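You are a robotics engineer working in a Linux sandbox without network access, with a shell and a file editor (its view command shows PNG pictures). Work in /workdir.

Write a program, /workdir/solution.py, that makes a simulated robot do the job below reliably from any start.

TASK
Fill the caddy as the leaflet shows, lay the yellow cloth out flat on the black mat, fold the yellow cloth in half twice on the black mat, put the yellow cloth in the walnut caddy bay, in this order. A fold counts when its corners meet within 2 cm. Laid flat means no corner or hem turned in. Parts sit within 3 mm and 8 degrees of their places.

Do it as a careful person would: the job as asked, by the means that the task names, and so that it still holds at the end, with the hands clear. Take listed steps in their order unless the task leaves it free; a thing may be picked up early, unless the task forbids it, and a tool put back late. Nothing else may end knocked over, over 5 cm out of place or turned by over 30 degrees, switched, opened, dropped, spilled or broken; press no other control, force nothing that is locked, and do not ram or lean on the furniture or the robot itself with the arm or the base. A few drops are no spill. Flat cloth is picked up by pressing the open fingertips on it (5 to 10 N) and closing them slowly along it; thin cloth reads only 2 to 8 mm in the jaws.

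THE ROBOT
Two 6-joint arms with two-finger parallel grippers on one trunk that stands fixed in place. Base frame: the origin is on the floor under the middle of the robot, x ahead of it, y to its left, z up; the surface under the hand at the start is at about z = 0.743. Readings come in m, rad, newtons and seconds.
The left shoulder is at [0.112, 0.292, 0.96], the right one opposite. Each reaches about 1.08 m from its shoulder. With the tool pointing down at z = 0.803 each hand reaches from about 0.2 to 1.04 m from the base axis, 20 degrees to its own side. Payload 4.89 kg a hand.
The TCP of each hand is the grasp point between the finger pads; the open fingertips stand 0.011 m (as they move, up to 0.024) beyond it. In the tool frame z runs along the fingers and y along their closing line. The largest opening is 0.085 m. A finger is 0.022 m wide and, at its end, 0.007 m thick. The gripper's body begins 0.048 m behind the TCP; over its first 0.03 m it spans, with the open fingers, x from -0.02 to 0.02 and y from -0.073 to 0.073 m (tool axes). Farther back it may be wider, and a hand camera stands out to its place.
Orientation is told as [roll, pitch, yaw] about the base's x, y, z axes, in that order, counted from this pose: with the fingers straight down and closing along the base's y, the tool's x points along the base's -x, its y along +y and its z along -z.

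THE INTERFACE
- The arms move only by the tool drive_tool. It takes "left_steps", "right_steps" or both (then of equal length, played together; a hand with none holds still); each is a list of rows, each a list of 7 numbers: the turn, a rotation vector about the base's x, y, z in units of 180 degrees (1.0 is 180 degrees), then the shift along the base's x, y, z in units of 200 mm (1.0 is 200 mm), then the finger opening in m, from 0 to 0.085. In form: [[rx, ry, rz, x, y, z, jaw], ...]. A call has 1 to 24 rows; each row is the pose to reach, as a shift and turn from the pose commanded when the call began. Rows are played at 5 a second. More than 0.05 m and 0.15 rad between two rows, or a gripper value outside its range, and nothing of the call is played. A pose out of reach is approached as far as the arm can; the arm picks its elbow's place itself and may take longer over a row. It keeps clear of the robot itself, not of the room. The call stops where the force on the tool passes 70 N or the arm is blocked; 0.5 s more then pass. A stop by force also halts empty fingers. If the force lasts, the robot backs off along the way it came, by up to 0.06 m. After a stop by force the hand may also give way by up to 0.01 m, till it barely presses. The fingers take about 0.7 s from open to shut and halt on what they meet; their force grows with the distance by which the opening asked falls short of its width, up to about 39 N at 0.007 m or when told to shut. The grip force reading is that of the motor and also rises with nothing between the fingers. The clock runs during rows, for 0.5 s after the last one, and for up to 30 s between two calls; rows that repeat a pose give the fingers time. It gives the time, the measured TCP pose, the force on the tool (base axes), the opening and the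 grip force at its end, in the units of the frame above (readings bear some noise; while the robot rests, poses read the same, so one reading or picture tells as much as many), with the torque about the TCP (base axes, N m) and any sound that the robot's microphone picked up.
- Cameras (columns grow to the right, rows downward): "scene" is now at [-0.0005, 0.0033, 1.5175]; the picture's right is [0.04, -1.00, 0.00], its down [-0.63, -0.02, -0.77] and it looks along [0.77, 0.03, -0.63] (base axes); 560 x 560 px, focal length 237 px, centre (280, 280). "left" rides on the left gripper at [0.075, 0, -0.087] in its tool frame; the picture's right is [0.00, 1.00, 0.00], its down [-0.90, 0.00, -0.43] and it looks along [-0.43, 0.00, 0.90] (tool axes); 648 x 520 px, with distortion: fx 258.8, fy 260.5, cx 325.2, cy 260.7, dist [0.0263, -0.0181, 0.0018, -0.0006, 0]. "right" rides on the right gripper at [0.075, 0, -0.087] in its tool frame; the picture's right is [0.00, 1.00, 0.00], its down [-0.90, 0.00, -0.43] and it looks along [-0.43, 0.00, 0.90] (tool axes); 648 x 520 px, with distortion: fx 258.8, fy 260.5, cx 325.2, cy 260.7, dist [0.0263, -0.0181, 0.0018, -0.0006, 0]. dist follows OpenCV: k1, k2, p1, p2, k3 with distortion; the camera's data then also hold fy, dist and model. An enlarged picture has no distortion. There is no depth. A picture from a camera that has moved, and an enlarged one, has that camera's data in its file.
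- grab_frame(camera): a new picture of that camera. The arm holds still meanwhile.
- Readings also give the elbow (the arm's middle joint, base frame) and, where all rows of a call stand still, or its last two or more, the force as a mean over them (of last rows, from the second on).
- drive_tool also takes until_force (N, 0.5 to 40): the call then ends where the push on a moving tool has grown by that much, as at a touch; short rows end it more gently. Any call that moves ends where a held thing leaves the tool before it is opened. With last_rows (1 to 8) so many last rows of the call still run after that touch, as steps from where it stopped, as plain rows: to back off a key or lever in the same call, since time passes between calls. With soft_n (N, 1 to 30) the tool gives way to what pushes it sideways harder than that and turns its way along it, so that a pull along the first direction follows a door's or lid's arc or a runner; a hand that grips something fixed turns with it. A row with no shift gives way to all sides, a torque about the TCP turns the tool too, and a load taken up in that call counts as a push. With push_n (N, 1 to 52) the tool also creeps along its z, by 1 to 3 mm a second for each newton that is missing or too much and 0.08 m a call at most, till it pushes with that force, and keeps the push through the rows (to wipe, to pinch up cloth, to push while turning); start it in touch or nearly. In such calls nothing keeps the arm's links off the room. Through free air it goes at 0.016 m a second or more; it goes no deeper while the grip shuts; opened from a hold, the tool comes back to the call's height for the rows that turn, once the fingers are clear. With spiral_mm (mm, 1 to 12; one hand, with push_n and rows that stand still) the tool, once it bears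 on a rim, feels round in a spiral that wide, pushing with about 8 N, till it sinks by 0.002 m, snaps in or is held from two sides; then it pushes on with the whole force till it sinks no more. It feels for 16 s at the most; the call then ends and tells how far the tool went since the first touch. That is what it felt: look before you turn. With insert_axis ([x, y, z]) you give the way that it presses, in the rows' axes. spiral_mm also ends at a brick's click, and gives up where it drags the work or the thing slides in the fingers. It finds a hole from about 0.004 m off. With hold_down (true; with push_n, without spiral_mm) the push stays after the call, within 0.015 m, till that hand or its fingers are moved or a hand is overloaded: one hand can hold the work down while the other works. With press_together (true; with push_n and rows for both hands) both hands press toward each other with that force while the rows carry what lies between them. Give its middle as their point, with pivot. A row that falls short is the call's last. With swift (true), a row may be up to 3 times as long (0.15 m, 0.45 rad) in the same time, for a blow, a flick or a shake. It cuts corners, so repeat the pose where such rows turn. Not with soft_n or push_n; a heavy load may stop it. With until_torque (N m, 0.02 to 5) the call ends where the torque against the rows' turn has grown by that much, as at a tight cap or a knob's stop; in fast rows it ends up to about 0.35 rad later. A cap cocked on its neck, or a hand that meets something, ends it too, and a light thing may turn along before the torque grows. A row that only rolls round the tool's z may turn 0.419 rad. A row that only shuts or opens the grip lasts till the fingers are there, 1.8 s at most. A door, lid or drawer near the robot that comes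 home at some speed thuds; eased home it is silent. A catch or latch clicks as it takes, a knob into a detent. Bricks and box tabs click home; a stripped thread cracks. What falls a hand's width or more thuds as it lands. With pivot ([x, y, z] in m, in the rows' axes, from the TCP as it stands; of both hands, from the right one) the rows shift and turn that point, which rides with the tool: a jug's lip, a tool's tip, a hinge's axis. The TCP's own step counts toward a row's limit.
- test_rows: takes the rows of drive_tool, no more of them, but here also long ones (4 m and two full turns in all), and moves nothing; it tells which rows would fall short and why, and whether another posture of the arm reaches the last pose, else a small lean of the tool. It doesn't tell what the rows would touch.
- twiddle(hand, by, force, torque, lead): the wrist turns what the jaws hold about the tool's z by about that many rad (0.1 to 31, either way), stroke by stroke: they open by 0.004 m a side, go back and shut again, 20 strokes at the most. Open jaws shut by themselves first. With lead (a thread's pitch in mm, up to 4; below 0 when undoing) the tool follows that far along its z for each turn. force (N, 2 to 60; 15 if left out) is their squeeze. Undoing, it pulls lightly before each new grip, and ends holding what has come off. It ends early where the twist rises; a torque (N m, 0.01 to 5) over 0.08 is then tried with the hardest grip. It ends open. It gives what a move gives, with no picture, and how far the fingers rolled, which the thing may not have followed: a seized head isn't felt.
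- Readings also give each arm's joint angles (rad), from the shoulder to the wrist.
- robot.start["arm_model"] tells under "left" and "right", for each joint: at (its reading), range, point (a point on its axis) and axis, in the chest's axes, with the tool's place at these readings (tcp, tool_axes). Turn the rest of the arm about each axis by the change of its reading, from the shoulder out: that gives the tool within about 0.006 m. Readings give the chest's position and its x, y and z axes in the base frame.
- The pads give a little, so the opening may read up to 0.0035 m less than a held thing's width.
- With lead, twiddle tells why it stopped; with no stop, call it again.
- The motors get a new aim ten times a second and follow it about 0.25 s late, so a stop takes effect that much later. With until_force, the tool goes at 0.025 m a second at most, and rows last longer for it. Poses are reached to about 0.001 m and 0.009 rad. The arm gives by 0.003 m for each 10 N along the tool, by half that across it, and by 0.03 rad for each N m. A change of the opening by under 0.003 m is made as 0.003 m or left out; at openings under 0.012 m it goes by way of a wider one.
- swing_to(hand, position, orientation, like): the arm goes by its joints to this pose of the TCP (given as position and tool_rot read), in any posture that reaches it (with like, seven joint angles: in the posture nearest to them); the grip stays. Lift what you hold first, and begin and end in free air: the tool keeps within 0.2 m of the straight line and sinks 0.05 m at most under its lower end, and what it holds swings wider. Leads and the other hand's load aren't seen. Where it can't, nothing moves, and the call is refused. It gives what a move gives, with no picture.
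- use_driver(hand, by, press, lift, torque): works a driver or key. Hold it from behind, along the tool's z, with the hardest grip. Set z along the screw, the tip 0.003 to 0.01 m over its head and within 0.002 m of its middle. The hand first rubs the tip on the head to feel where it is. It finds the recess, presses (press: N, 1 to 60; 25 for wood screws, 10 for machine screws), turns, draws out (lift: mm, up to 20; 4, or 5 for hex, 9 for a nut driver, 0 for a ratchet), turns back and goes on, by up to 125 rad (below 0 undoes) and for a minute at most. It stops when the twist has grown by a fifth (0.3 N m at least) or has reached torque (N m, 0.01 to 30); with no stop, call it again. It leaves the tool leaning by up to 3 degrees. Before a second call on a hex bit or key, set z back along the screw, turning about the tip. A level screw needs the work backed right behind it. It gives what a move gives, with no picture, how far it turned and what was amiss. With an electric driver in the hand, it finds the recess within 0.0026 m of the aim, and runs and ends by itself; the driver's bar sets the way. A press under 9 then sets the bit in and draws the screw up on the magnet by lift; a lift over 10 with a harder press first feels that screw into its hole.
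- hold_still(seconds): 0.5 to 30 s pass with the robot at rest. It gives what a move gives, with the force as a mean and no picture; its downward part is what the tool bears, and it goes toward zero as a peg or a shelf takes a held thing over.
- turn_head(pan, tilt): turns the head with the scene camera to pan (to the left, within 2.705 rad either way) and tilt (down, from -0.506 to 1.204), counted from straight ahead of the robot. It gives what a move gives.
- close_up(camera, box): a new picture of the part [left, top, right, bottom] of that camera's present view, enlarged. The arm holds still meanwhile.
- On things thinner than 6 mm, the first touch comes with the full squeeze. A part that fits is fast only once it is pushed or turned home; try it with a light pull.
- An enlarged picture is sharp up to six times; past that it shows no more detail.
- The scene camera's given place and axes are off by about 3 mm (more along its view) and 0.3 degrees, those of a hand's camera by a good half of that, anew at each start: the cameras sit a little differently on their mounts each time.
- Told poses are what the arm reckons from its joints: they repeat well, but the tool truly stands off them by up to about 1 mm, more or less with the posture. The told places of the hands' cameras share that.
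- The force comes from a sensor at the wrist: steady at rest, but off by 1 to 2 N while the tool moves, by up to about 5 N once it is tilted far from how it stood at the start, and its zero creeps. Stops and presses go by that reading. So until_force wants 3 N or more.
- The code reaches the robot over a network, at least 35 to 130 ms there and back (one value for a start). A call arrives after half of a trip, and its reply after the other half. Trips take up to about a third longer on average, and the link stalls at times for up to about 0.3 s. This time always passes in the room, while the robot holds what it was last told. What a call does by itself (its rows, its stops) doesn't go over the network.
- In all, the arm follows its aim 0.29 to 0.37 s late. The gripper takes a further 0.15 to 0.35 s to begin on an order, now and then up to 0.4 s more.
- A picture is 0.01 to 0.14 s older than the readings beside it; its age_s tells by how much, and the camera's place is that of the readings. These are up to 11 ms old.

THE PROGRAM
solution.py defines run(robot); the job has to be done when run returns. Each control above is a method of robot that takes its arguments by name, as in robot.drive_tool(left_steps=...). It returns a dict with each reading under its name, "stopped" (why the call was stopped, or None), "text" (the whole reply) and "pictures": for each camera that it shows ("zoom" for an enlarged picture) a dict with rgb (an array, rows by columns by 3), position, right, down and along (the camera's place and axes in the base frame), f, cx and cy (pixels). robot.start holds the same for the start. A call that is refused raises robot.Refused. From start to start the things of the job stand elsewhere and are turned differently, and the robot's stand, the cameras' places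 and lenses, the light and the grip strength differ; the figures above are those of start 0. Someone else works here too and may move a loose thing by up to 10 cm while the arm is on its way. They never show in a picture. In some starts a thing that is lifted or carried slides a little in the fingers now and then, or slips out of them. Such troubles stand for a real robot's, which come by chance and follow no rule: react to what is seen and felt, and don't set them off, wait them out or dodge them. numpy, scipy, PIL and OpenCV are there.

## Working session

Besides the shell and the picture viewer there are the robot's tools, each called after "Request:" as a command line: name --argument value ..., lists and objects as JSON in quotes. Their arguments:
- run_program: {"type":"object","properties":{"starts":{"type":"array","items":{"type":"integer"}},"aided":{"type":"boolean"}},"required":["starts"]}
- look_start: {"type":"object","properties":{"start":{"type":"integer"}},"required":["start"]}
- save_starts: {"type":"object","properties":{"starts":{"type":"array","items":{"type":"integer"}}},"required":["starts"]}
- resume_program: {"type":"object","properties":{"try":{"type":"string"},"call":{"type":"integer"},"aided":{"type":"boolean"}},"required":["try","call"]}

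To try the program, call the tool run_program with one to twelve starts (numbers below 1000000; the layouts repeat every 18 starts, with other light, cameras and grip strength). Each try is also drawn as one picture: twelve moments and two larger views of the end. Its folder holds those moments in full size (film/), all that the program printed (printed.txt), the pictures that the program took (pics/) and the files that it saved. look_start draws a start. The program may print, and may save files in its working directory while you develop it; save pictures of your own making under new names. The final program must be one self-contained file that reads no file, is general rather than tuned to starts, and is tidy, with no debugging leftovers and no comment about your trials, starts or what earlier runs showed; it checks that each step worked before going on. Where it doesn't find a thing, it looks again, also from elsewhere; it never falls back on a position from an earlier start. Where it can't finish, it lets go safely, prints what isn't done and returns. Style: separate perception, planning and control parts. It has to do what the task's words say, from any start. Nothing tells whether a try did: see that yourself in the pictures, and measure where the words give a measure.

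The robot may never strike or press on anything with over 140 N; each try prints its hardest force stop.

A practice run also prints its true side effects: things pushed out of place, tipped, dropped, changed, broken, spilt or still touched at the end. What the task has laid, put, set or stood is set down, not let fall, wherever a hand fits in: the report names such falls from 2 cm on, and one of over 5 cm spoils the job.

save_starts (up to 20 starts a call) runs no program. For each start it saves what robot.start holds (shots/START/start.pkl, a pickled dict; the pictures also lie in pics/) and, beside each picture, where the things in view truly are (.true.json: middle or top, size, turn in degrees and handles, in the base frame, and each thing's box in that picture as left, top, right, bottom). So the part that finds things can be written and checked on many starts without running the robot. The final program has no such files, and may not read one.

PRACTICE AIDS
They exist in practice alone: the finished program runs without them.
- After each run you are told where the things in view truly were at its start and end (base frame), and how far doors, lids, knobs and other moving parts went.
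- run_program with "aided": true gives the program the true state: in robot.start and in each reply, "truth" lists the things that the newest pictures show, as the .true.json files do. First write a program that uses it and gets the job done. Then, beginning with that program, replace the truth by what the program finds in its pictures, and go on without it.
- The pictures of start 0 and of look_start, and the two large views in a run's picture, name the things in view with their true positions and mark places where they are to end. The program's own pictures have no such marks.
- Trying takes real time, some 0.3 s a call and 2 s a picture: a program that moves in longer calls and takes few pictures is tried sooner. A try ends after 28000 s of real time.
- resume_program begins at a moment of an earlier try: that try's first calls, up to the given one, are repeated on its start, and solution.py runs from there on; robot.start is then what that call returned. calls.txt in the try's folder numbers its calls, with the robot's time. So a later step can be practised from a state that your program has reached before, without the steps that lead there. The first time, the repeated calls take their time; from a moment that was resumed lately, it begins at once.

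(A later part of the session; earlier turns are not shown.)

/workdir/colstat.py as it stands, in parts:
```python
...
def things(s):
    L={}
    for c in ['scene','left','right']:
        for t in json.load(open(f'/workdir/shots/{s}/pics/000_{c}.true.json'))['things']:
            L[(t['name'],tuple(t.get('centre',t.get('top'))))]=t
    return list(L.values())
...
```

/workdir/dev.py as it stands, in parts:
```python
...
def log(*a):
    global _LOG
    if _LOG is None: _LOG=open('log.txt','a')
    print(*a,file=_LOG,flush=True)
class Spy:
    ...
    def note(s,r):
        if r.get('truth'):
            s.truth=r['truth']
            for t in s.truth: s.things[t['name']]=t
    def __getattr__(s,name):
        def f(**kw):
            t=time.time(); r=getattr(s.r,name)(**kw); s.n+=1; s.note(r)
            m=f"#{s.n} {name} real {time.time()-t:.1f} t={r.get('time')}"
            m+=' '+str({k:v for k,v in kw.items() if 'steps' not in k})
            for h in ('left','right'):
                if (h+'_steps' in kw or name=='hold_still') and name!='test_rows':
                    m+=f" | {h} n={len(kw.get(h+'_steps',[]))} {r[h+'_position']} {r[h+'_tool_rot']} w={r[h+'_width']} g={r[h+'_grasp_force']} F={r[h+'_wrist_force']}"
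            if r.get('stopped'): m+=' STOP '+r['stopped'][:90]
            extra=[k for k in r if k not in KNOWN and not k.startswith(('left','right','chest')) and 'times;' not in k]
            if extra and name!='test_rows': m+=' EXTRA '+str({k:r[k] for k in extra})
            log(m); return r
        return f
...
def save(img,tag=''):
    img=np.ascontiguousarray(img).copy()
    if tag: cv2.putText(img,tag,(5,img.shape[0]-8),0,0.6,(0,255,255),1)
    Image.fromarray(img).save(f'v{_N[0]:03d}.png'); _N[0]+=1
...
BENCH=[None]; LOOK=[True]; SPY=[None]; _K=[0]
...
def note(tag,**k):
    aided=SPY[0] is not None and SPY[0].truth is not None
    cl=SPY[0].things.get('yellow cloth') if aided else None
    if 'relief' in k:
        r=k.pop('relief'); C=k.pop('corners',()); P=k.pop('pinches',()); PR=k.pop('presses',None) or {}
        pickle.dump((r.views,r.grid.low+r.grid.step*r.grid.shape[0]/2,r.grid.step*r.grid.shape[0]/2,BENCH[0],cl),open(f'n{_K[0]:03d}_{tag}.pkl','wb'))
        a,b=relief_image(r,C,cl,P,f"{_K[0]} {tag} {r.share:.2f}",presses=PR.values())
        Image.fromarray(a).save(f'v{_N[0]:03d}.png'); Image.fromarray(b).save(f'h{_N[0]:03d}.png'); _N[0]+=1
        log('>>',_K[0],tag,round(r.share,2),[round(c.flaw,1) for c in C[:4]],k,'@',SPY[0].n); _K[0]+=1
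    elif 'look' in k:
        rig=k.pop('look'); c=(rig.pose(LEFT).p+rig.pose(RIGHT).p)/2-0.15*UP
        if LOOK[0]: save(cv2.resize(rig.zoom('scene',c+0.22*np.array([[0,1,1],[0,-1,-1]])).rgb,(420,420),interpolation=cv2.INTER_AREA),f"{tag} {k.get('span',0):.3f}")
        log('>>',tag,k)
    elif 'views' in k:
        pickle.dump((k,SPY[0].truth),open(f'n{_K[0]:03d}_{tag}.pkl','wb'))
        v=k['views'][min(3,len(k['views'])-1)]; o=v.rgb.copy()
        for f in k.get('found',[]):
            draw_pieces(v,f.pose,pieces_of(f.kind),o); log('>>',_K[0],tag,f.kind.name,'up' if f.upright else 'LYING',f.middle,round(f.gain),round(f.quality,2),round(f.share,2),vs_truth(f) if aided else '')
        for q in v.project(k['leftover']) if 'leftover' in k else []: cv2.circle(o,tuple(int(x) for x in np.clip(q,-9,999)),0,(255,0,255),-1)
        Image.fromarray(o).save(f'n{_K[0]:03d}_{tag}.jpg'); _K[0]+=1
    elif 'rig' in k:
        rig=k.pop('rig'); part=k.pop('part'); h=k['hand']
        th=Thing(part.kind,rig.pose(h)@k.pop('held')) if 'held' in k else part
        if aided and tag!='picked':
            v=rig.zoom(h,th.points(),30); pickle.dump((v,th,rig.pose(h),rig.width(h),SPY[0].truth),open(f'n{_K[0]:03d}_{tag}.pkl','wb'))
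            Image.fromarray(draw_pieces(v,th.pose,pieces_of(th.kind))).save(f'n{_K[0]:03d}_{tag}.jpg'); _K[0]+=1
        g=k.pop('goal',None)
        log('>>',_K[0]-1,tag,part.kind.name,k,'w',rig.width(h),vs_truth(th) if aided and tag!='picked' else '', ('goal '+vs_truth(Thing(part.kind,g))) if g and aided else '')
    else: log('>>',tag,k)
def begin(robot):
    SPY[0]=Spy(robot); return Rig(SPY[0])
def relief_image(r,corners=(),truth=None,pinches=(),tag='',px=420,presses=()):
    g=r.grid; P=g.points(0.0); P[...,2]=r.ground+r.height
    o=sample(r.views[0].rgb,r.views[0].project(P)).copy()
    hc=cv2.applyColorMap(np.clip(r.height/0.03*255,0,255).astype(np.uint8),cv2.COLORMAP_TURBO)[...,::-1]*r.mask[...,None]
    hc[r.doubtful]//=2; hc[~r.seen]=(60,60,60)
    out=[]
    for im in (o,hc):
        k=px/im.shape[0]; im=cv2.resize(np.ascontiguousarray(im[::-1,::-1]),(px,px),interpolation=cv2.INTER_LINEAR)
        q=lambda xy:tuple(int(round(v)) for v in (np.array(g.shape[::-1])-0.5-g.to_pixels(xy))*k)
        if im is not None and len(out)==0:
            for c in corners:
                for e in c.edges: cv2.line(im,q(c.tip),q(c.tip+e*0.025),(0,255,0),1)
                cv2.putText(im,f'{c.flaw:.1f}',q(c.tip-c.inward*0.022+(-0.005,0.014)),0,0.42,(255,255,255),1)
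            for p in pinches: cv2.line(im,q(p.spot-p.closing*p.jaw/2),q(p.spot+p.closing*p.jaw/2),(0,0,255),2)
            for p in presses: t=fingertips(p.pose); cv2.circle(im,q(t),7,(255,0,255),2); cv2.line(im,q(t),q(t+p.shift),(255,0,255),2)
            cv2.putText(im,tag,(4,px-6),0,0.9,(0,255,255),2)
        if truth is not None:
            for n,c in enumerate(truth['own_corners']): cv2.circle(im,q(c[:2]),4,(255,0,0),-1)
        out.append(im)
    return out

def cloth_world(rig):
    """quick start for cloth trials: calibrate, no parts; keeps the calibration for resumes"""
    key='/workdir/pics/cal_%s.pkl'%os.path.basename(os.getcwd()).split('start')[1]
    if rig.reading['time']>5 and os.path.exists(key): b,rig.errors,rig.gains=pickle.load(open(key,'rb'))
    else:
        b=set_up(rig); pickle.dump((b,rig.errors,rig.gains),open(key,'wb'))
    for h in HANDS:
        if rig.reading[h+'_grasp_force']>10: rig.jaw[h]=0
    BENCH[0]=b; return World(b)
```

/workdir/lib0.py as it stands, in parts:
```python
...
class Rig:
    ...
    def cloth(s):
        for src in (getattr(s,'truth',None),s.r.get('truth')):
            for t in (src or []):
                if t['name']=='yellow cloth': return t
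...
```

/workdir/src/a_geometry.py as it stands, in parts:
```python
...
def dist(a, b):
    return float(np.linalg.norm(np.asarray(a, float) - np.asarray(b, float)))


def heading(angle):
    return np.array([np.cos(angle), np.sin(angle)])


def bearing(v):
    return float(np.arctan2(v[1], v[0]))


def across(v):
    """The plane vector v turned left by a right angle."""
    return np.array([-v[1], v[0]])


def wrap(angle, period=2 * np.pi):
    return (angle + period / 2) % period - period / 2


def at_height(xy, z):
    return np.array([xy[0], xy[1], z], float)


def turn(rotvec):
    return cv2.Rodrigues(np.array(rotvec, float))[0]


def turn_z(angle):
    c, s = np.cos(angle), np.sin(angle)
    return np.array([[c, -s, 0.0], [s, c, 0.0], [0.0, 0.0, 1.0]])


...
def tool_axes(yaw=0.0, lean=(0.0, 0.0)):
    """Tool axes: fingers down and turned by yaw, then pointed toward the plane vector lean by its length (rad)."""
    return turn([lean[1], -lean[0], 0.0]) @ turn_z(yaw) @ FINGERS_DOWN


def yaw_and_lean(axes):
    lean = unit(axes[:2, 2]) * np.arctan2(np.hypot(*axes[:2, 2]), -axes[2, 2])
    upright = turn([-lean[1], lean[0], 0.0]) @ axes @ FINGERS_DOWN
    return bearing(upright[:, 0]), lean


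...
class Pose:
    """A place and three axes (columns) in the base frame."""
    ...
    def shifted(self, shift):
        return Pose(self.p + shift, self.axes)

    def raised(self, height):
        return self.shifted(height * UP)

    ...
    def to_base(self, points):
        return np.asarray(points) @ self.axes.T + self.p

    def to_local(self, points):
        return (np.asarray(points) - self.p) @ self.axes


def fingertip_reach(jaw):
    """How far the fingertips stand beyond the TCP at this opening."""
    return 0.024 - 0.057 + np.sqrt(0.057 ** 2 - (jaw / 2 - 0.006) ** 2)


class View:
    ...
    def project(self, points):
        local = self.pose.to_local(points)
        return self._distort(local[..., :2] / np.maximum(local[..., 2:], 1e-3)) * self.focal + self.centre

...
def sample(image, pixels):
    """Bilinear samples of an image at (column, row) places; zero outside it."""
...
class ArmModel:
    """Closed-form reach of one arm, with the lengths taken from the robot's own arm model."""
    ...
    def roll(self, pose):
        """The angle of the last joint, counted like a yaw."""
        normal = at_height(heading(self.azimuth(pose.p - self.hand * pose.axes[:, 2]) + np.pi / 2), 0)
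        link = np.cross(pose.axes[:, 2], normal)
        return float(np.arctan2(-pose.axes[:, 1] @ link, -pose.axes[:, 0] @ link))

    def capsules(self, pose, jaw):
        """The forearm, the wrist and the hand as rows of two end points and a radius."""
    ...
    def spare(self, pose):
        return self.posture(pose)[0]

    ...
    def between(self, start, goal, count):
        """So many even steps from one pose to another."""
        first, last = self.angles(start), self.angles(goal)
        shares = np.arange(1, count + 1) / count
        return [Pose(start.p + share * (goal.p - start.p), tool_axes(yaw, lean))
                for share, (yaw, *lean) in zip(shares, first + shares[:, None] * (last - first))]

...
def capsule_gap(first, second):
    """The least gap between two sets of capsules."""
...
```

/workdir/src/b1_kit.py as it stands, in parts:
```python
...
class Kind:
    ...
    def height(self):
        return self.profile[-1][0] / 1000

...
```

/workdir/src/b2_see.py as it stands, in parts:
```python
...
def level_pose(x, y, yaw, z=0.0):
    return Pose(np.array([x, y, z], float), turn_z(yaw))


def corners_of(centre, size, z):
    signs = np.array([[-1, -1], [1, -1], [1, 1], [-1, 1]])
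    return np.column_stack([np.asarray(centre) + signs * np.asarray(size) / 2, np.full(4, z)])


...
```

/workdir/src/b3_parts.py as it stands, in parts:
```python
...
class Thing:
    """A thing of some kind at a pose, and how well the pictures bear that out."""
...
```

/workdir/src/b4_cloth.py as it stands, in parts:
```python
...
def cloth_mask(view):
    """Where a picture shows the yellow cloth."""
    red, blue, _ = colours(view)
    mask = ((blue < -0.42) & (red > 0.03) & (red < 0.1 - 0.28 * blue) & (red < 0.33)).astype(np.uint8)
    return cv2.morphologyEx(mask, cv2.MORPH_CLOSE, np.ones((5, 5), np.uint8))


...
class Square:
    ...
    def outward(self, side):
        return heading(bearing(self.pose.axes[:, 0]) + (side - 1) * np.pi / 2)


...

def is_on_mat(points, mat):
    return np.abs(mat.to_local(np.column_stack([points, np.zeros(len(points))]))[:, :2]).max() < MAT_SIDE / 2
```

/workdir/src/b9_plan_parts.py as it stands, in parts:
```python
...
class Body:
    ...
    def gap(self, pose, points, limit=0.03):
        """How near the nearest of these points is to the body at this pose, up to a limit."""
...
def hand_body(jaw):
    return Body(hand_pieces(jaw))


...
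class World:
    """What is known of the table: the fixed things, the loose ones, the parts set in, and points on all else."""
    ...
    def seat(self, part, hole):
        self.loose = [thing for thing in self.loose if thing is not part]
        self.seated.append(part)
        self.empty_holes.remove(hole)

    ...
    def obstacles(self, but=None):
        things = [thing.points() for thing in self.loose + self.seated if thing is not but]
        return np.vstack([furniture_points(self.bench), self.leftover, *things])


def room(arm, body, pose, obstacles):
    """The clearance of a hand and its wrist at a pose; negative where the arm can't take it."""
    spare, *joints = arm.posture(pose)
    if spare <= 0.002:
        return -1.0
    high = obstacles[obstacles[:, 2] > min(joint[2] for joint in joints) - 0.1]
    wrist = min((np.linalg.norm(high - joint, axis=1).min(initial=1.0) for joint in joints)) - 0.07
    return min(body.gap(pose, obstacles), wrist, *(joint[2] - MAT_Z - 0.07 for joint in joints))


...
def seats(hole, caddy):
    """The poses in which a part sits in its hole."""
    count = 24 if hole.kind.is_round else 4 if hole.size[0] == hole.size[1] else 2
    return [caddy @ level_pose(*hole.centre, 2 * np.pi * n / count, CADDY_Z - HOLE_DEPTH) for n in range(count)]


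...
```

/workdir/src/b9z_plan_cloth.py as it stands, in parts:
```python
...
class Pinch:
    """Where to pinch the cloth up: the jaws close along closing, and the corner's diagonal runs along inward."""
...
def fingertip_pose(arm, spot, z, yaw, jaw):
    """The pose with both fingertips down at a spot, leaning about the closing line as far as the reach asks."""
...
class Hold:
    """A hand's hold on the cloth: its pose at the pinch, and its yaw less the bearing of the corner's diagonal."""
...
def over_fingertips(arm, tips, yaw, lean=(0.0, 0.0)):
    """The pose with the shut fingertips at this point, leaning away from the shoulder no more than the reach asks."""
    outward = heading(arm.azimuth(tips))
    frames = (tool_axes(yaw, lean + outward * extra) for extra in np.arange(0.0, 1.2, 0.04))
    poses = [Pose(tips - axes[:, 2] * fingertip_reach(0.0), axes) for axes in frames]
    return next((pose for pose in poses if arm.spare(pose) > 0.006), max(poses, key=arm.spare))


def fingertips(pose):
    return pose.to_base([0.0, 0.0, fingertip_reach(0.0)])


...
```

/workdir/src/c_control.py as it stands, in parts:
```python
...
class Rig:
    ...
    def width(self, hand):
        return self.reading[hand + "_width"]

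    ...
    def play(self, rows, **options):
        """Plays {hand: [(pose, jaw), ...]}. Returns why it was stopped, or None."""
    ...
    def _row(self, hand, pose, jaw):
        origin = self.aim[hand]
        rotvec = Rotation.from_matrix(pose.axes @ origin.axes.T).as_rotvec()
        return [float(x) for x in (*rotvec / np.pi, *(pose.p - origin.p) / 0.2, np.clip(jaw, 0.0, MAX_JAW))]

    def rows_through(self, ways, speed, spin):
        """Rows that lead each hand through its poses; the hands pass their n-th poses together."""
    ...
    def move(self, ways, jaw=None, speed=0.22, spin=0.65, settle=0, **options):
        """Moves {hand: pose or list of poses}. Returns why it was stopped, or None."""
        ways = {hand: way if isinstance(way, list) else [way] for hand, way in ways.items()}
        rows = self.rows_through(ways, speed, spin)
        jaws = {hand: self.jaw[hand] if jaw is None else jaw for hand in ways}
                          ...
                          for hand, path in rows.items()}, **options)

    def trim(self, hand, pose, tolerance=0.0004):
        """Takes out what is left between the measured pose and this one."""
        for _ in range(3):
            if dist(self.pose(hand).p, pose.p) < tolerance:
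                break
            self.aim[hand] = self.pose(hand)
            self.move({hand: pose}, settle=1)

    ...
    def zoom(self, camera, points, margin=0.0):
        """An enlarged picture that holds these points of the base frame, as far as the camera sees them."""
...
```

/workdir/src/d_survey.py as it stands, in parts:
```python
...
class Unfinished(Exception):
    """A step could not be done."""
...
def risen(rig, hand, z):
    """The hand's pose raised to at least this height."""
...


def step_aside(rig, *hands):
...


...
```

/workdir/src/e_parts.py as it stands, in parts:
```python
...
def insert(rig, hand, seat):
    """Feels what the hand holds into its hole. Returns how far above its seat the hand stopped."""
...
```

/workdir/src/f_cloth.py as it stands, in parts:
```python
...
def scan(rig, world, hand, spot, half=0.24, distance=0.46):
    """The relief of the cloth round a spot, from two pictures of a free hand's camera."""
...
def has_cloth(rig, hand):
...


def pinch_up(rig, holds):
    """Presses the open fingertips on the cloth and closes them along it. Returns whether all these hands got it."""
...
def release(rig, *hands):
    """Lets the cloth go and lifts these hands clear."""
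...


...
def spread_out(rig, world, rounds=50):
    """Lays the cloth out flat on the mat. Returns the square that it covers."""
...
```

```bash
cd /workdir; sed -n 186,212p src/b3_parts.py; cat > src/b9zz_plan_fold.py <<'E'


# =============================================================================
# Planning: folding the cloth and drawing it into the bay
# =============================================================================
# The folds are planned in a level frame whose origin lies between the fingertips as the first fold ends. Its x runs
# from the crease to the open edge and its y to the left.

HEM_INSET = 0.014
HALF_SPAN = CLOTH_SIDE / 2 - HEM_INSET
HALVED = np.array([[0.132, CLOTH_SIDE / 2 + 0.003], [0.132, -CLOTH_SIDE / 2 - 0.003]])
FOLD_SITES = ((-0.075, 0.03, 0.0), (-0.047, 0.03, 0.0), (-0.05, 0.022, -0.2), (-0.045, 0.018, -0.4), (-0.02, 0.018, -0.4),
              (-0.04, 0.018, -0.55), (-0.015, 0.018, -0.55))
SCOOP_GAP = 0.003


@dataclass
class Step:
    """Hands that pass through their poses together. Jaws open at once and shut on the way; holding hands must end with cloth."""
    ways: dict
    jaws: dict = field(default_factory=dict)
    speed: float = 0.1
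    settle: int = 0
    holding: tuple = ()


def tips_at(xy, z, axes, jaw=0.0):
    """The pose with the fingertips so high over a point of the mat."""
    return Pose(at_height(xy, MAT_Z + z) - axes[:, 2] * fingertip_reach(jaw), axes)


def scoop_at(xy, z, axes, jaw):
    """The pose of a leaning hand with the edge of its lower pad over a point, and that finger so high over the mat."""
    side, reach = -np.sign(axes[2, 1]), fingertip_reach(jaw)
    drop = min((axes @ [x * FINGER_WIDTH / 2, side * (jaw / 2 + FINGER_THICKNESS), reach])[2] for x in (-1, 1))
    return Pose(at_height(xy - (axes @ [0.0, side * jaw / 2, reach])[:2], MAT_Z + z - drop), axes)


def within_reach(arm, pose):
    """The pose leaned about its fingertips, away from the shoulder, as far as the reach asks."""
    return pose if arm.spare(pose) > 0.006 else over_fingertips(arm, fingertips(pose), *yaw_and_lean(pose.axes))


def placed(steps, frame, arms):
    """Steps given in a frame, in the base frame."""
    return [replace(step, ways={hand: [within_reach(arms[hand], frame @ pose) for pose in way] for hand, way in step.ways.items()})
            for step in steps]


def halving():
    """Lays the cloth, as it hangs doubled from the middles of its side hems, down toward the robot."""
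    def ways(*stages):
        return {hand: [tips_at((x, OUTWARD[hand] * HALF_SPAN), z, tool_axes(-OUTWARD[hand] * np.pi / 2, (lean, 0.0)))
                       for x, z, lean in stages] for hand in HANDS}

    return [Step(ways((0.225, 0.17, 0.0)), settle=2, holding=HANDS),
            Step(ways((0.19, 0.14, 0.1), (0.105, 0.08, 0.4), (0.03, 0.028, 0.7), (0.0, 0.016, 0.8)), settle=1, holding=HANDS)]


def quartering(corners):
    """Turns the right half of the halved cloth onto the left one like a page; corners are its left and right open ones.

    The right hand lifts the crease for the left one to take it over. The left one then lifts the right-hand hem, so that
    the right hand can get a finger under both layers and follow them to their corner.
    """
    ahead, left = np.eye(2)
    straight, mirrored, sideways = tool_axes(-np.pi / 2, (0.8, 0.0)), tool_axes(np.pi / 2, (0.8, 0.0)), tool_axes(0.0, (0.0, 0.7))
    fanned = turn(-0.8 * straight[:, 1] * np.sign(straight[2, 1])) @ straight
    lifted = tips_at((0.002, -HALF_SPAN), 0.028, mirrored)
    backed = lifted.shifted(-0.045 * mirrored[:, 2])
    beside, crease = np.array([0.004, 0.036 - HALF_SPAN]), np.array([0.004, 0.02 - HALF_SPAN])
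    entry, corner = corners[1] - 0.078 * ahead, corners[1] - 0.013 * ahead + 0.02 * left
    angles = np.linspace(0, np.pi, 13)[1:]

    def arc(start, end, flatness, angle):
        return start + (end - start) * (1 - np.cos(angle)) / 2, 0.018 + flatness * dist(start, end) / 2 * np.sin(angle)

    page = {LEFT: [tips_at(*arc(crease, np.array([crease[0], CLOTH_SIDE / 2 - 0.039]), 0.85, angle),
                           tool_axes(angle - np.pi / 2, (0.8 + 0.45 * np.sin(angle), 0.0))) for angle in angles],
            RIGHT: [tips_at(*arc(corner, corners[0] - 0.013 * ahead - 0.038 * left, 0.9, angle),
                            tool_axes(0.0, (0.0, max(0.0, 0.7 * (1 - angle / 1.9))))) for angle in angles]}
    return [
        Step({}, {LEFT: 0.02}, settle=3),
        Step({LEFT: [tips_at((-0.04, HALF_SPAN), 0.024, straight)], RIGHT: [lifted]}, holding=(RIGHT,)),
        Step({LEFT: [scoop_at(beside - 0.049 * ahead + 0.02 * left, 0.004, fanned, 0.03)]}, {LEFT: 0.03}, 0.15, 1),
        Step({LEFT: [scoop_at(beside, SCOOP_GAP, fanned, 0.03)]}, speed=0.06, settle=1),
        Step({}, {RIGHT: 0.02}, settle=3),
        Step({RIGHT: [backed]}),
        Step({RIGHT: [backed.shifted(np.array([0.0, -0.06, 0.05])), scoop_at(entry - 0.07 * left, 0.06, sideways, 0.04)]},
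             {RIGHT: 0.04}, 0.22),
        Step({LEFT: [scoop_at(crease, SCOOP_GAP, straight, 0.03)]}, speed=0.06, settle=1),
        Step({LEFT: [tips_at(crease, 0.012, straight)]}, {LEFT: 0.0}, settle=2, holding=(LEFT,)),
        Step({LEFT: [tips_at(crease + 0.011 * ahead, 0.05, straight)], RIGHT: [scoop_at(entry - 0.04 * left, 0.025, sideways, 0.04)]},
             speed=0.08, settle=1, holding=(LEFT,)),
        Step({RIGHT: [scoop_at(entry - 0.008 * left, SCOOP_GAP + 0.001, sideways, 0.04),
                      scoop_at(entry + 0.022 * left, SCOOP_GAP, sideways, 0.04)]}, speed=0.05, settle=1),
        Step({LEFT: [tips_at(crease + 0.011 * ahead, 0.05, straight), tips_at(crease, 0.02, straight)],
              RIGHT: [scoop_at(corner - back * ahead, SCOOP_GAP, sideways, 0.04) for back in (0.03, 0.0)]}, speed=0.05, settle=1),
        Step({RIGHT: [tips_at(corner, 0.012, sideways)]}, {RIGHT: 0.0}, settle=2, holding=HANDS),
        Step(page, speed=0.08, settle=1, holding=HANDS),
        Step({RIGHT: [page[RIGHT][-1].shifted(np.array([0.0, 0.02, 0.0]))]}, {LEFT: 0.02, RIGHT: 0.04}, 0.035, 1),
        Step({LEFT: [page[LEFT][-1].shifted(np.array([-0.04, 0.0, 0.008]))],
              RIGHT: [page[RIGHT][-1].shifted(np.array([0.0, 0.02, 0.03]))]}, speed=0.06),
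    ]


def key_poses(steps):
    """The pose pairs at which steps end, with every third one on their ways."""
    poses, path = {}, []
    for step in steps:
        for stage in list(zip(*step.ways.values()))[::-3][::-1]:
            poses = poses | dict(zip(step.ways, stage))
            path.append(poses)
    return path


def fold_frames(arms, mat, obstacles):
    """The frames in which both folds can be made clear of the things, each with its key poses, the handiest first."""
    for x, y, yaw in FOLD_SITES:
        frame = level_pose(*mat.to_base([x, y, 0.0])[:2], yaw) @ level_pose(CLOTH_SIDE / 4 - HALVED[0, 0], 0.0, 0.0)
        path = key_poses(placed(halving() + quartering(HALVED), frame, arms))
        if all(room(arms[hand], hand_body(0.04), pose, obstacles) > 0.004 for poses in path for hand, pose in poses.items()):
            yield frame, path


def plan_halving_holds(arms, square, obstacles):
    """Holds on the middles of the two hems of the flat cloth that face the most to the left and the right; or None."""
    middles = (square.corners + np.roll(square.corners, -1, 0)) / 2
    for side in sorted(range(4), key=lambda side: -square.outward(side)[1])[:2]:
        holds = []
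        for hand, hem in zip(HANDS, (side, (side + 2) % 4)):
            inward = -square.outward(hem)
            pinch = Pinch(middles[hem] + HEM_INSET * inward, across(inward), inward, MAT_Z, 0.004, 0.0, WIDE_JAW)
            pose = fingertip_pose(arms[hand], pinch.spot, MAT_Z, bearing(inward), pinch.jaw)
            if pose is not None and room(arms[hand], hand_body(pinch.jaw), pose, obstacles) > 0.004:
                holds.append(Hold(hand, pinch, pose, 0.0, 0.0))
        if len(holds) == 2:
            return holds
    return None


def drawing_in(grip, yaw, caddy):
    """Draws the folded cloth by its crease, gripped at a point with this yaw, low over the rim and down into the bay."""
    bay, final = caddy.to_base([*BAY_CENTRE, 0.0])[:2], bearing(caddy.axes[:, 0])
    away, side = heading(yaw - np.pi / 2), heading(final + np.pi / 2)

    def over_bay(*stages):
        return {RIGHT: [tips_at(bay + y * side, z, tool_axes(final)) for y, z in stages]}

    start = [tips_at(grip + shift * away, z, tool_axes(yaw)) for shift, z in ((0.002, 0.012), (0.03, 0.02))]
    return [Step({RIGHT: start + over_bay((0.21, 0.02), (0.15, 0.062))[RIGHT]}, speed=0.07, settle=1, holding=(RIGHT,)),
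            Step(over_bay((0.08, 0.062), (0.04, 0.04), (0.0, 0.025), (-0.052, 0.018)), speed=0.07, settle=1, holding=(RIGHT,)),
            Step(over_bay((-0.068, 0.018)), {RIGHT: 0.032}, 0.03, 1),
            Step(over_bay((-0.068, 0.12)))]
E
cat >> src/b4_cloth.py <<'E'


def cloth_ends(view, frame, starts, direction, z):
    """How far along a direction the cloth reaches from these points of a frame, by a picture of an edge at height z."""
    steps = np.arange(0.0, 0.09, 0.0005)
    points = np.insert(np.asarray(starts)[:, None] + steps[:, None] * direction, 2, z, axis=2)
    covered = sample(cloth_mask(view).astype(np.float32), view.project(frame.to_base(points))) > 0.5
    return float(np.median(np.asarray(starts) @ direction + 0.0005 * covered.sum(1)))


def open_corner(view, frame, expected):
    """Where an open corner of the halved cloth lies in the frame of the fold."""
    side, spread = np.sign(expected[1]), np.linspace(0.012, 0.04, 8)
    x = cloth_ends(view, frame, [expected - (0.045, side * inset) for inset in spread], np.array([1.0, 0.0]), MAT_Z + 0.004)
    y = cloth_ends(view, frame, [expected - (inset, side * 0.045) for inset in spread], np.array([0.0, side]), MAT_Z + 0.001)
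    return np.array([x, side * y])


@dataclass
class Stack:
    """The box round the folded cloth, the share of it that is covered, and the cloth's greatest height."""
    pose: Pose
    size: np.ndarray
    fill: float
    height: float

    @property
    def corners(self):
        return self.pose.to_base(corners_of((0, 0), self.size, 0.0))[:, :2]


def measure_stack(relief):
    yaw = wrap(np.radians(cv2.minAreaRect(np.float32(relief.outline))[2]), np.pi / 2)
    local = relief.outline @ turn_z(yaw)[:2, :2]
    low, high = np.percentile(local, (3, 97), axis=0)
    pose = level_pose(*turn_z(yaw)[:2, :2] @ (low + high) / 2, yaw)
    return Stack(pose, high - low, relief.share * CLOTH_SIDE ** 2 / np.prod(high - low), np.percentile(relief.height[relief.mask], 98))


def is_folded(stack):
    """Whether the cloth covers no more than a quarter of itself with its corners together would."""
    return bool(np.all(np.abs(stack.size - CLOTH_SIDE / 2) < 0.016)) and stack.fill > 0.9
E
python3 - <<'E'
p='/workdir/src/c_control.py'; s=open(p).read()
s=s.replace('''    def trim(self''','''    def perform(self, step):
        """Plays a step of a script. Returns why it was stopped, or None."""
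        paths = self.rows_through(step.ways, step.speed, 0.65)
        shutting = any(jaw < self.jaw[hand] for hand, jaw in step.jaws.items())
        rows = {}
        for hand in step.ways | step.jaws:
            path = paths.get(hand, [self.aim[hand]] * len(next(iter(paths.values()), [])))
            path = self.arm[hand].between(self.aim[hand], path[-1], 4) if shutting else path
            jaw = step.jaws.get(hand, self.jaw[hand])
            jaws = np.linspace(max(jaw, self.jaw[hand]), jaw, len(path) + 1)[1:]
            rows[hand] = list(zip(path, jaws)) + [(path[-1] if path else self.aim[hand], jaw)] * step.settle
        return self.play(rows)

    def can_follow(self, path):
        """Whether the robot finds each of these pose pairs in reach and clear of its own body."""
        steps = {hand + "_steps": [self._row(hand, poses[hand], 0.02) for poses in path] for hand in HANDS}
        return "fall short" not in self.robot.test_rows(**steps)["text"]

    def trim(self''')
open(p,'w').write(s)
p='/workdir/dev.py'; s=open(p).read()
s=s.replace("BENCH[0]=b; return World(b)","""BENCH[0]=b; w=World(b)
    for hole in HOLES: w.seat(Thing(hole.kind,seats(hole,b.caddy)[0]),hole)
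    return w
def brief():
    cl=SPY[0].things.get('yellow cloth')
    if not cl: return ''
    C=np.array(cl['own_corners']); m=at_height(BENCH[0].mat.p,MAT_Z)
    return 'spread %d: '%round(max(dist(a[:2],b[:2]) for a in C for b in C)*1000)+' '.join('%d,%d,%d'%tuple(np.round((c-m)*1000)) for c in C)""")
s=s.replace("k,'@',SPY[0].n); _K[0]+=1","k,brief() if tag in ('folded','stowed','smoothed') else '','@',SPY[0].n); _K[0]+=1")
s=s.replace("""    else: log('>>',tag,k)
def begin""","""    elif 'view' in k:
        save(cv2.resize(k.pop('view').rgb,(420,340),interpolation=cv2.INTER_AREA),tag); log('>>',tag,k,brief(),'@',SPY[0].n)
    else: log('>>',tag,k)
def begin""")
s=s.replace("            log(m); return r","            if name=='test_rows': m+=' '+r['text'][:300]\n            log(m); return r")
open(p,'w').write(s)
E
cat > src/g_fold.py <<'E'


# =============================================================================
# The job, last stage: folding the cloth twice and putting it in the bay
# =============================================================================

def run_script(rig, steps):
    """Plays steps one after the other. Returns whether none was stopped and the cloth stayed in the hands."""
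    for step in steps:
        stopped = rig.perform(step)
        if stopped or not all(has_cloth(rig, hand) for hand in step.holding):
            note('script', step=[s is step for s in steps].index(True), stopped=stopped, w=[rig.width(h) for h in HANDS])
            return False
    return True


def fold_once(rig, world, square, frame):
    """Folds the flat cloth in half and keeps hold of the crease. Returns its two open corners; None where it failed."""
    holds = plan_halving_holds(rig.arm, square, world.obstacles())
    if holds is None or not pinch_up(rig, holds):
        return None
    lift = {hold.hand: [over_fingertips(rig.arm[hold.hand], at_height(hold.pinch.spot, MAT_Z + z), bearing(hold.pinch.inward))
                        for z in (0.06, 0.17)] for hold in holds}
    hang, lay_down = placed(halving(), frame, rig.arm)
    if not run_script(rig, [Step(lift, settle=2, holding=HANDS), hang, lay_down]):
        return None
    corners = []
    for hand, expected in zip(HANDS, HALVED):
        view = rig.zoom(hand, frame.to_base(corners_of(expected, (0.1, 0.1), MAT_Z)))
        corners.append(open_corner(view, frame, expected))
        note('halved', view=view, d=((corners[-1] - expected) * 1000).round(), true=[(frame.to_local(c)[:2] * 1000).round() for c in SPY[0].things.get('yellow cloth', {}).get('own_corners', []) if frame.to_local(c)[1] * expected[1] > 0])
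    return np.array(corners) if np.abs(corners - HALVED).max() < 0.014 else None


def look_at_stack(rig, world, spot, tag):
    step_aside(rig, LEFT)
    relief = scan(rig, world, RIGHT, spot, half=0.15, distance=0.36)
    stack = measure_stack(relief) if relief.share > 0.1 else None
    note(tag, relief=relief, stack=stack and ((stack.size * 1000).round(), round(stack.fill, 2), round(float(stack.height), 3)))
    return stack


def fold_twice(rig, world, square):
    """Folds the flat cloth in half twice on the mat. Returns the stack; None where it isn't folded well."""
    mat = world.bench.mat
    step_aside(rig, *HANDS)
    frame = next((frame for frame, path in fold_frames(rig.arm, mat, world.obstacles()) if rig.can_follow(path)), None)
    if frame is None:
        raise Unfinished("there is no room to fold the cloth")
    note('frame', at=(frame.p - mat.p)[:2], yaw=round(bearing(frame.axes[:, 0]), 2))
    corners = fold_once(rig, world, square, frame)
    if corners is None or not run_script(rig, placed(quartering(corners), frame, rig.arm)):
        release(rig, *HANDS)
        return None
    rig.move({hand: risen(rig, hand, TRAVEL_Z - 0.04) for hand in HANDS})
    stack = look_at_stack(rig, world, frame.to_base([0.06, CLOTH_SIDE / 4, 0.0])[:2], 'folded')
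    return stack if stack and is_folded(stack) and is_on_mat(stack.corners, mat) else None


def grip_crease(rig, stack):
    """Pins the stack with one finger and ploughs the other under the crease on its right. Returns the grip's place."""
    inward, yaw = stack.pose.axes[:2, 1], bearing(stack.pose.axes[:, 0])
    spot = stack.pose.p[:2] + inward * (PINCH_JAW / 2 - 0.008 - stack.size[1] / 2)
    pose = tips_at(spot, 0.002, tool_axes(yaw, inward * 0.04), PINCH_JAW)
    if rig.move({RIGHT: [risen(rig, RIGHT, TRAVEL_Z - 0.04), pose.raised(0.1), pose.raised(0.02), pose.raised(0.005)]}, jaw=PINCH_JAW):
        return None
    shares = (0, 0, 0, 0, *np.linspace(0, 1, 13), 1, 1)
    rig.play({RIGHT: [(rig.aim[RIGHT].shifted(at_height(inward, 0) * share * PINCH_JAW / 2), PINCH_JAW * (1 - share))
                      for share in shares]}, push_n=8)
    note('plough', w=rig.width(RIGHT))
    return fingertips(rig.aim[RIGHT])[:2] if has_cloth(rig, RIGHT) else None


def stow(rig, world, stack):
    """Draws the folded cloth into the caddy's bay. Returns whether it lies there, still folded."""
    caddy = world.bench.caddy
    grip = grip_crease(rig, stack)
    if grip is None or not run_script(rig, drawing_in(grip, bearing(stack.pose.axes[:, 0]), caddy)):
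        release(rig, RIGHT)
        return False
    stack = look_at_stack(rig, world, caddy.to_base([*BAY_CENTRE, 0.0])[:2], 'stowed')
    return stack is not None and is_folded(stack) and is_in_bay(stack.corners, caddy)


def put_cloth_away(rig, world):
    """Lays the cloth flat, folds it and stows it; where a step fails it begins again with laying it flat."""
    for _ in range(4):
        stack = fold_twice(rig, world, spread_out(rig, world))
        if stack and stow(rig, world, stack):
            return
    raise Unfinished("the cloth could not be folded and put in the bay")
E
python3 - <<'E'
p='/workdir/src/b4_cloth.py'; s=open(p).read()
s=s.replace('''def is_on_mat(points, mat):
    return np.abs(mat.to_local(np.column_stack([points, np.zeros(len(points))]))[:, :2]).max() < MAT_SIDE / 2
''','''def is_on_mat(points, mat):
    return bool(np.all(np.abs(mat.to_local(np.insert(points, 2, 0.0, axis=1))[:, :2]) < MAT_SIDE / 2))


def is_in_bay(points, caddy):
    return bool(np.all(np.abs(caddy.to_local(np.insert(points, 2, 0.0, axis=1))[:, :2] - BAY_CENTRE) < np.array(BAY_SIZE) / 2 + 0.002))
''')
open(p,'w').write(s)
E
cat > t_fold.py <<'E'
from dev import *
import pickle
for k in (0,4,8,9,13,2):
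    st=pickle.load(open(f'shots/{k}/start.pkl','rb')); chest=np.array(st['chest position']); arms={h:ArmModel(st['arm_model'][h],chest) for h in HANDS}
    b,_,_=pickle.load(open(f'pics/cal_{k}.pkl','rb')); w=World(b)
    for hole in HOLES: w.seat(Thing(hole.kind,seats(hole,b.caddy)[0]),hole)
    obs=w.obstacles(); print(k,b.mat.p, np.degrees(bearing(b.caddy.axes[:,0])).round(1))
    for x,y,yaw in FOLD_SITES:
        frame = level_pose(*b.mat.to_base([x, y, 0.0])[:2], yaw) @ level_pose(CLOTH_SIDE / 4 - HALVED[0, 0], 0.0, 0.0)
        raw=halving() + quartering(HALVED); path=key_poses(placed(raw,frame,arms)); p0=key_poses(raw)
        R=[(room(arms[h],hand_body(0.04),p,obs),i,h) for i,P in enumerate(path) for h,p in P.items()]
        ex=[(dist((frame@p0[i][h]).axes[:,2],p.axes[:,2]),i,h) for i,P in enumerate(path) for h,p in P.items()]
        G=[(capsule_gap(*(arms[h].capsules(P[h],0.02) for h in HANDS)),i) for i,P in enumerate(path)]
        f=lambda t:(round(float(t[0]),3),*t[1:])
        print('  ',x,yaw,len(path),f(min(R)),f(max(ex)),f(min(G)))
E
python3 t_fold.py
```

```text
def restings(kind):
    """The poses in which a kind can rest with the middle of its footprint on the origin, turned every way."""
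    size = np.resize(kind.size_at(0), 2)
    period = 0.1 if kind.is_round else np.pi / 2 if size[0] == size[1] else np.pi
    ways = [(Pose(np.zeros(3), np.eye(3)), period, min(0.5, 0.014 / size.max()))]
    if kind is not HOLDER:
        for width, roll in {size[1]: np.pi / 2, size[0]: 0.0}.items():
            lying = Pose(np.array([-kind.height / 2, 0.0, width / 2]), turn([0, np.pi / 2, 0]) @ turn_z(roll))
            ways.append((lying, 2 * np.pi if kind.is_round else np.pi, 0.3))
    return [level_pose(0, 0, yaw) @ way for way, period, step in ways
            for yaw in np.linspace(0, period, int(np.ceil(period / step)), endpoint=False)]


def ground_z(bench, xy):
    """The height of the table, the mat, the caddy or its bay under these places."""
    points = np.concatenate([xy, np.zeros_like(xy[..., :1])], -1)

    def within(pose, centre, size):
        return np.all(np.abs(pose.to_local(points)[..., :2] - centre) < np.array(size) / 2, -1)

    return np.select([within(bench.mat, 0, (MAT_SIDE, MAT_SIDE)), within(bench.caddy, BAY_CENTRE, BAY_SIZE),
                      within(bench.caddy, 0, CADDY_SIZE)], [MAT_Z, BAY_Z, CADDY_Z], TABLE_Z)


def occupied_places(evidences, bench, grid):
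0 [0.6631 0.0139 0.    ] -0.2
   -0.075 0.0 20 (-0.0, 5, 'left') (0.0, 19, 'right') (0.009, 11)
   -0.047 0.0 20 (0.0, 5, 'left') (0.0, 19, 'right') (0.009, 11)
   -0.05 -0.2 20 (0.0, 13, 'right') (0.0, 19, 'right') (0.009, 11)
   -0.045 -0.4 20 (-0.003, 13, 'right') (0.0, 19, 'right') (0.009, 11)
   -0.02 -0.4 20 (-0.003, 13, 'right') (0.0, 19, 'right') (0.009, 11)
   -0.04 -0.55 20 (-0.001, 13, 'right') (0.0, 19, 'right') (0.009, 11)
   -0.015 -0.55 20 (-0.001, 13, 'right') (0.0, 19, 'right') (0.009, 11)
4 [0.7619 0.0654 0.    ] -0.0
   -0.075 0.0 20 (0.004, 5, 'left') (0.16, 19, 'right') (0.005, 18)
   -0.047 0.0 20 (0.004, 5, 'left') (0.239, 19, 'right') (-0.005, 18)
   -0.05 -0.2 20 (0.0, 13, 'right') (0.239, 19, 'right') (-0.007, 18)
   -0.045 -0.4 20 (-0.003, 13, 'right') (0.239, 19, 'right') (-0.003, 18)
   -0.02 -0.4 20 (-0.003, 13, 'right') (0.319, 19, 'right') (-0.01, 18)
   -0.04 -0.55 20 (-0.0, 13, 'right') (0.279, 19, 'right') (-0.003, 18)
   -0.015 -0.55 20 (-0.001, 13, 'right') (0.358, 19, 'right') (-0.007, 18)
8 [ 0.5117 -0.0359  0.    ] 0.0
   -0.075 0.0 20 (-0.004, 5, 'left') (0.0, 19, 'right') (0.009, 11)
   -0.047 0.0 20 (-0.003, 5, 'left') (0.0, 19, 'right') (0.009, 11)
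   -0.05 -0.2 20 (0.0, 5, 'left') (0.0, 19, 'right') (0.009, 11)
   -0.045 -0.4 20 (-1.0, 7, 'right') (0.638, 10, 'right') (0.009, 11)
   -0.02 -0.4 20 (-0.108, 7, 'right') (1.012, 9, 'right') (0.009, 11)
   -0.04 -0.55 20 (-0.125, 7, 'right') (1.062, 9, 'right') (0.009, 11)
   -0.015 -0.55 20 (-0.114, 7, 'right') (0.995, 9, 'right') (0.009, 11)
9 [0.8117 0.0158 0.    ] -0.1
   -0.075 0.0 20 (0.002, 5, 'left') (0.16, 19, 'right') (-0.0, 18)
   -0.047 0.0 20 (0.002, 5, 'left') (0.239, 19, 'right') (-0.01, 18)
   -0.05 -0.2 20 (0.001, 13, 'right') (0.279, 19, 'right') (-0.008, 18)
   -0.045 -0.4 20 (-0.002, 13, 'right') (0.319, 0, 'left') (-0.008, 18)
   -0.02 -0.4 20 (-0.002, 13, 'right') (0.397, 19, 'right') (-0.016, 18)
   -0.04 -0.55 20 (0.0, 13, 'right') (0.397, 0, 'left') (-0.007, 18)
   -0.015 -0.55 20 (-0.0, 13, 'right') (0.475, 0, 'left') (-0.011, 18)
13 [0.6617 0.065  0.    ] -0.0
   -0.075 0.0 20 (0.002, 5, 'left') (0.0, 19, 'right') (0.009, 11)
   -0.047 0.0 20 (0.003, 5, 'left') (0.0, 19, 'right') (0.009, 11)
   -0.05 -0.2 20 (0.0, 13, 'right') (0.0, 19, 'right') (0.009, 11)
   -0.045 -0.4 20 (-0.003, 13, 'right') (0.0, 19, 'right') (0.009, 11)
   -0.02 -0.4 20 (-0.003, 13, 'right') (0.04, 19, 'right') (0.009, 11)
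   -0.04 -0.55 20 (-0.0, 13, 'right') (0.0, 19, 'right') (0.009, 11)
   -0.015 -0.55 20 (-0.001, 13, 'right') (0.04, 19, 'right') (0.009, 11)
2 [0.7121 0.015  0.    ] 0.0
   -0.075 0.0 20 (0.001, 5, 'left') (0.0, 19, 'right') (0.009, 11)
   -0.047 0.0 20 (0.001, 5, 'left') (0.0, 19, 'right') (0.009, 11)
   -0.05 -0.2 20 (0.0, 13, 'right') (0.0, 19, 'right') (0.009, 11)
   -0.045 -0.4 20 (-0.003, 13, 'right') (0.0, 19, 'right') (0.009, 11)
   -0.02 -0.4 20 (-0.003, 13, 'right') (0.08, 0, 'left') (0.009, 11)
   -0.04 -0.55 20 (-0.0, 13, 'right') (0.08, 0, 'left') (0.009, 11)
   -0.015 -0.55 20 (-0.001, 13, 'right') (0.16, 0, 'left') (0.009, 11)
```

```bash
cd /workdir; python3 - <<'E'
p='/workdir/src/b9_plan_parts.py'; s=open(p).read()
s=s.replace('''def room(arm, body, pose, obstacles):
    """The clearance of a hand and its wrist at a pose; negative where the arm can't take it."""''','''def room(arm, body, pose, obstacles, girth=0.07):
    """The clearance of a hand and its wrist, taken as so thick, at a pose; negative where the arm can't take it."""''')
s=s.replace("for joint in joints)) - 0.07\n","for joint in joints)) - girth\n").replace("joint[2] - MAT_Z - 0.07","joint[2] - MAT_Z - girth")
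open(p,'w').write(s)
E
cat > t_fold.py <<'E'
from dev import *
import pickle
for k in (0,4,8,9,13,2):
    st=pickle.load(open(f'shots/{k}/start.pkl','rb')); chest=np.array(st['chest position']); arms={h:ArmModel(st['arm_model'][h],chest) for h in HANDS}
    b,_,_=pickle.load(open(f'pics/cal_{k}.pkl','rb')); w=World(b)
    for hole in HOLES: w.seat(Thing(hole.kind,seats(hole,b.caddy)[0]),hole)
    obs=w.obstacles(); print(k,b.mat.p)
    for x,y,yaw in ((-0.06,0.03,0),(-0.085,0.025,0),(-0.1,0.01,0),(-0.1,-0.005,0),(-0.05,0.022,-0.2),(-0.045,0.018,-0.3),(-0.045,0.018,-0.4),(-0.03,0.03,0),(-0.01,0.03,0)):
        if k!=8 and (yaw or x>-0.05) or k==8 and x<-0.08: continue
        frame = level_pose(*b.mat.to_base([x, y, 0.0])[:2], yaw) @ level_pose(CLOTH_SIDE / 4 - HALVED[0, 0], 0.0, 0.0)
        raw=halving() + quartering(HALVED); path=key_poses(placed(raw,frame,arms)); p0=key_poses(raw)
        R=[(room(arms[h],hand_body(0.04),p,obs,0.055),i,h) for i,P in enumerate(path) for h,p in P.items()]
        B=[(hand_body(0.04).gap(p,obs),i,h) for i,P in enumerate(path) for h,p in P.items()]
        ex=[(dist((frame@p0[i][h]).axes[:,2],p.axes[:,2]),i,h) for i,P in enumerate(path) for h,p in P.items()]
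        G=[(capsule_gap(*(arms[h].capsules(P[h],0.02) for h in HANDS)),i) for i,P in enumerate(path)]
        f=lambda t:(round(float(t[0]),3),*t[1:])
        print('  ',x,y,yaw,'room',f(min(R)),'body',f(min(B)),'lean',f(max(ex)),'gap',f(min(G[12:])))
E
python3 t_fold.py
```

```text
0 [0.6631 0.0139 0.    ]
   -0.06 0.03 0 room (0.01, 13, 'right') body (0.01, 13, 'right') lean (0.0, 19, 'right') gap (0.017, 17)
   -0.085 0.025 0 room (0.008, 13, 'right') body (0.008, 13, 'right') lean (0.0, 19, 'right') gap (0.017, 17)
   -0.1 0.01 0 room (-0.0, 13, 'right') body (-0.0, 13, 'right') lean (0.0, 19, 'right') gap (0.017, 17)
   -0.1 -0.005 0 room (-0.008, 13, 'right') body (-0.008, 13, 'right') lean (0.0, 19, 'right') gap (0.017, 17)
4 [0.7619 0.0654 0.    ]
   -0.06 0.03 0 room (0.01, 13, 'right') body (0.01, 13, 'right') lean (0.2, 19, 'right') gap (-0.0, 18)
   -0.085 0.025 0 room (0.008, 13, 'right') body (0.008, 13, 'right') lean (0.12, 19, 'right') gap (0.01, 18)
   -0.1 0.01 0 room (-0.0, 13, 'right') body (-0.0, 13, 'right') lean (0.04, 19, 'right') gap (0.017, 17)
   -0.1 -0.005 0 room (-0.008, 13, 'right') body (-0.008, 13, 'right') lean (0.0, 19, 'right') gap (0.017, 17)
8 [ 0.5117 -0.0359  0.    ]
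   -0.06 0.03 0 room (0.011, 13, 'right') body (0.011, 13, 'right') lean (0.0, 19, 'right') gap (0.017, 17)
   -0.05 0.022 -0.2 room (0.001, 13, 'right') body (0.001, 13, 'right') lean (0.0, 19, 'right') gap (0.017, 17)
   -0.045 0.018 -0.3 room (-0.002, 13, 'right') body (-0.002, 13, 'right') lean (0.0, 19, 'right') gap (0.017, 17)
   -0.045 0.018 -0.4 room (-1.0, 7, 'right') body (-0.016, 10, 'right') lean (0.638, 10, 'right') gap (0.017, 17)
   -0.03 0.03 0 room (0.009, 13, 'right') body (0.009, 13, 'right') lean (0.0, 19, 'right') gap (0.017, 17)
   -0.01 0.03 0 room (0.003, 13, 'right') body (0.003, 13, 'right') lean (0.0, 19, 'right') gap (0.017, 17)
9 [0.8117 0.0158 0.    ]
   -0.06 0.03 0 room (0.011, 13, 'right') body (0.011, 13, 'right') lean (0.2, 19, 'right') gap (-0.005, 18)
   -0.085 0.025 0 room (0.009, 13, 'right') body (0.009, 13, 'right') lean (0.12, 19, 'right') gap (0.005, 18)
   -0.1 0.01 0 room (0.001, 13, 'right') body (0.001, 13, 'right') lean (0.04, 19, 'right') gap (0.015, 18)
   -0.1 -0.005 0 room (-0.007, 13, 'right') body (-0.007, 13, 'right') lean (0.0, 19, 'right') gap (0.017, 17)
13 [0.6617 0.065  0.    ]
   -0.06 0.03 0 room (0.011, 13, 'right') body (0.011, 13, 'right') lean (0.0, 19, 'right') gap (0.017, 17)
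   -0.085 0.025 0 room (0.008, 13, 'right') body (0.008, 13, 'right') lean (0.0, 19, 'right') gap (0.017, 17)
   -0.1 0.01 0 room (0.0, 13, 'right') body (0.0, 13, 'right') lean (0.0, 19, 'right') gap (0.017, 17)
   -0.1 -0.005 0 room (-0.008, 13, 'right') body (-0.008, 13, 'right') lean (0.0, 19, 'right') gap (0.017, 17)
2 [0.7121 0.015  0.    ]
   -0.06 0.03 0 room (0.01, 13, 'right') body (0.01, 13, 'right') lean (0.0, 19, 'right') gap (0.017, 17)
   -0.085 0.025 0 room (0.008, 13, 'right') body (0.008, 13, 'right') lean (0.0, 19, 'right') gap (0.017, 17)
   -0.1 0.01 0 room (-0.0, 13, 'right') body (-0.0, 13, 'right') lean (0.0, 19, 'right') gap (0.017, 17)
   -0.1 -0.005 0 room (-0.008, 13, 'right') body (-0.008, 13, 'right') lean (0.0, 19, 'right') gap (0.017, 17)
```

```bash
cd /workdir; sed -i 's/scoop_at(entry - 0.04 \* left, 0.025, sideways, 0.04)/scoop_at(entry - 0.025 * left, 0.03, sideways, 0.04)/' src/b9zz_plan_fold.py; cat > solution.py <<'E'
import sys; sys.path.insert(0,'/workdir')
from dev import *
def run(robot):
    g=begin(robot); k=os.path.basename(os.getcwd()).split('start')[1]
    b,_,_=pickle.load(open(f'/workdir/pics/cal_{k}.pkl','rb')); w=World(b); arms=g.arm
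    for hole in HOLES: w.seat(Thing(hole.kind,seats(hole,b.caddy)[0]),hole)
    obs=w.obstacles(); step_aside(g,*HANDS)
    S=itertools.product((-0.045,-0.02,0.0,0.02),(0.025,),(0,-0.1,-0.2,-0.3)) if k=='8' else [(-0.06,0.03,0),(-0.085,0.025,0),(-0.1,0.015,0),(-0.1,0.005,0),(-0.04,0.03,0)]
    for x,y,yaw in S:
        frame = level_pose(*b.mat.to_base([x, y, 0.0])[:2], yaw) @ level_pose(CLOTH_SIDE / 4 - HALVED[0, 0], 0.0, 0.0)
        raw=halving() + quartering(HALVED); path=key_poses(placed(raw,frame,arms)); p0=key_poses(raw)
        R=[(room(arms[h],hand_body(0.04),p,obs,0.055),i,h) for i,P in enumerate(path) for h,p in P.items()]
        ex=[(dist((frame@p0[i][h]).axes[:,2],p.axes[:,2]),i,h) for i,P in enumerate(path) for h,p in P.items()]
        f=lambda t:(round(float(t[0]),3),*t[1:])
        steps = {hand + "_steps": [g._row(hand, poses[hand], 0.02) for poses in path] for hand in HANDS}
        try: t=robot.test_rows(**steps)['text']
        except robot.Refused as e: t='REF '+str(e)
        log('>>',x,y,yaw,f(min(R)),f(max(ex)),t.replace('\n',' ')[:330])
E
```

```text
(no output)
```

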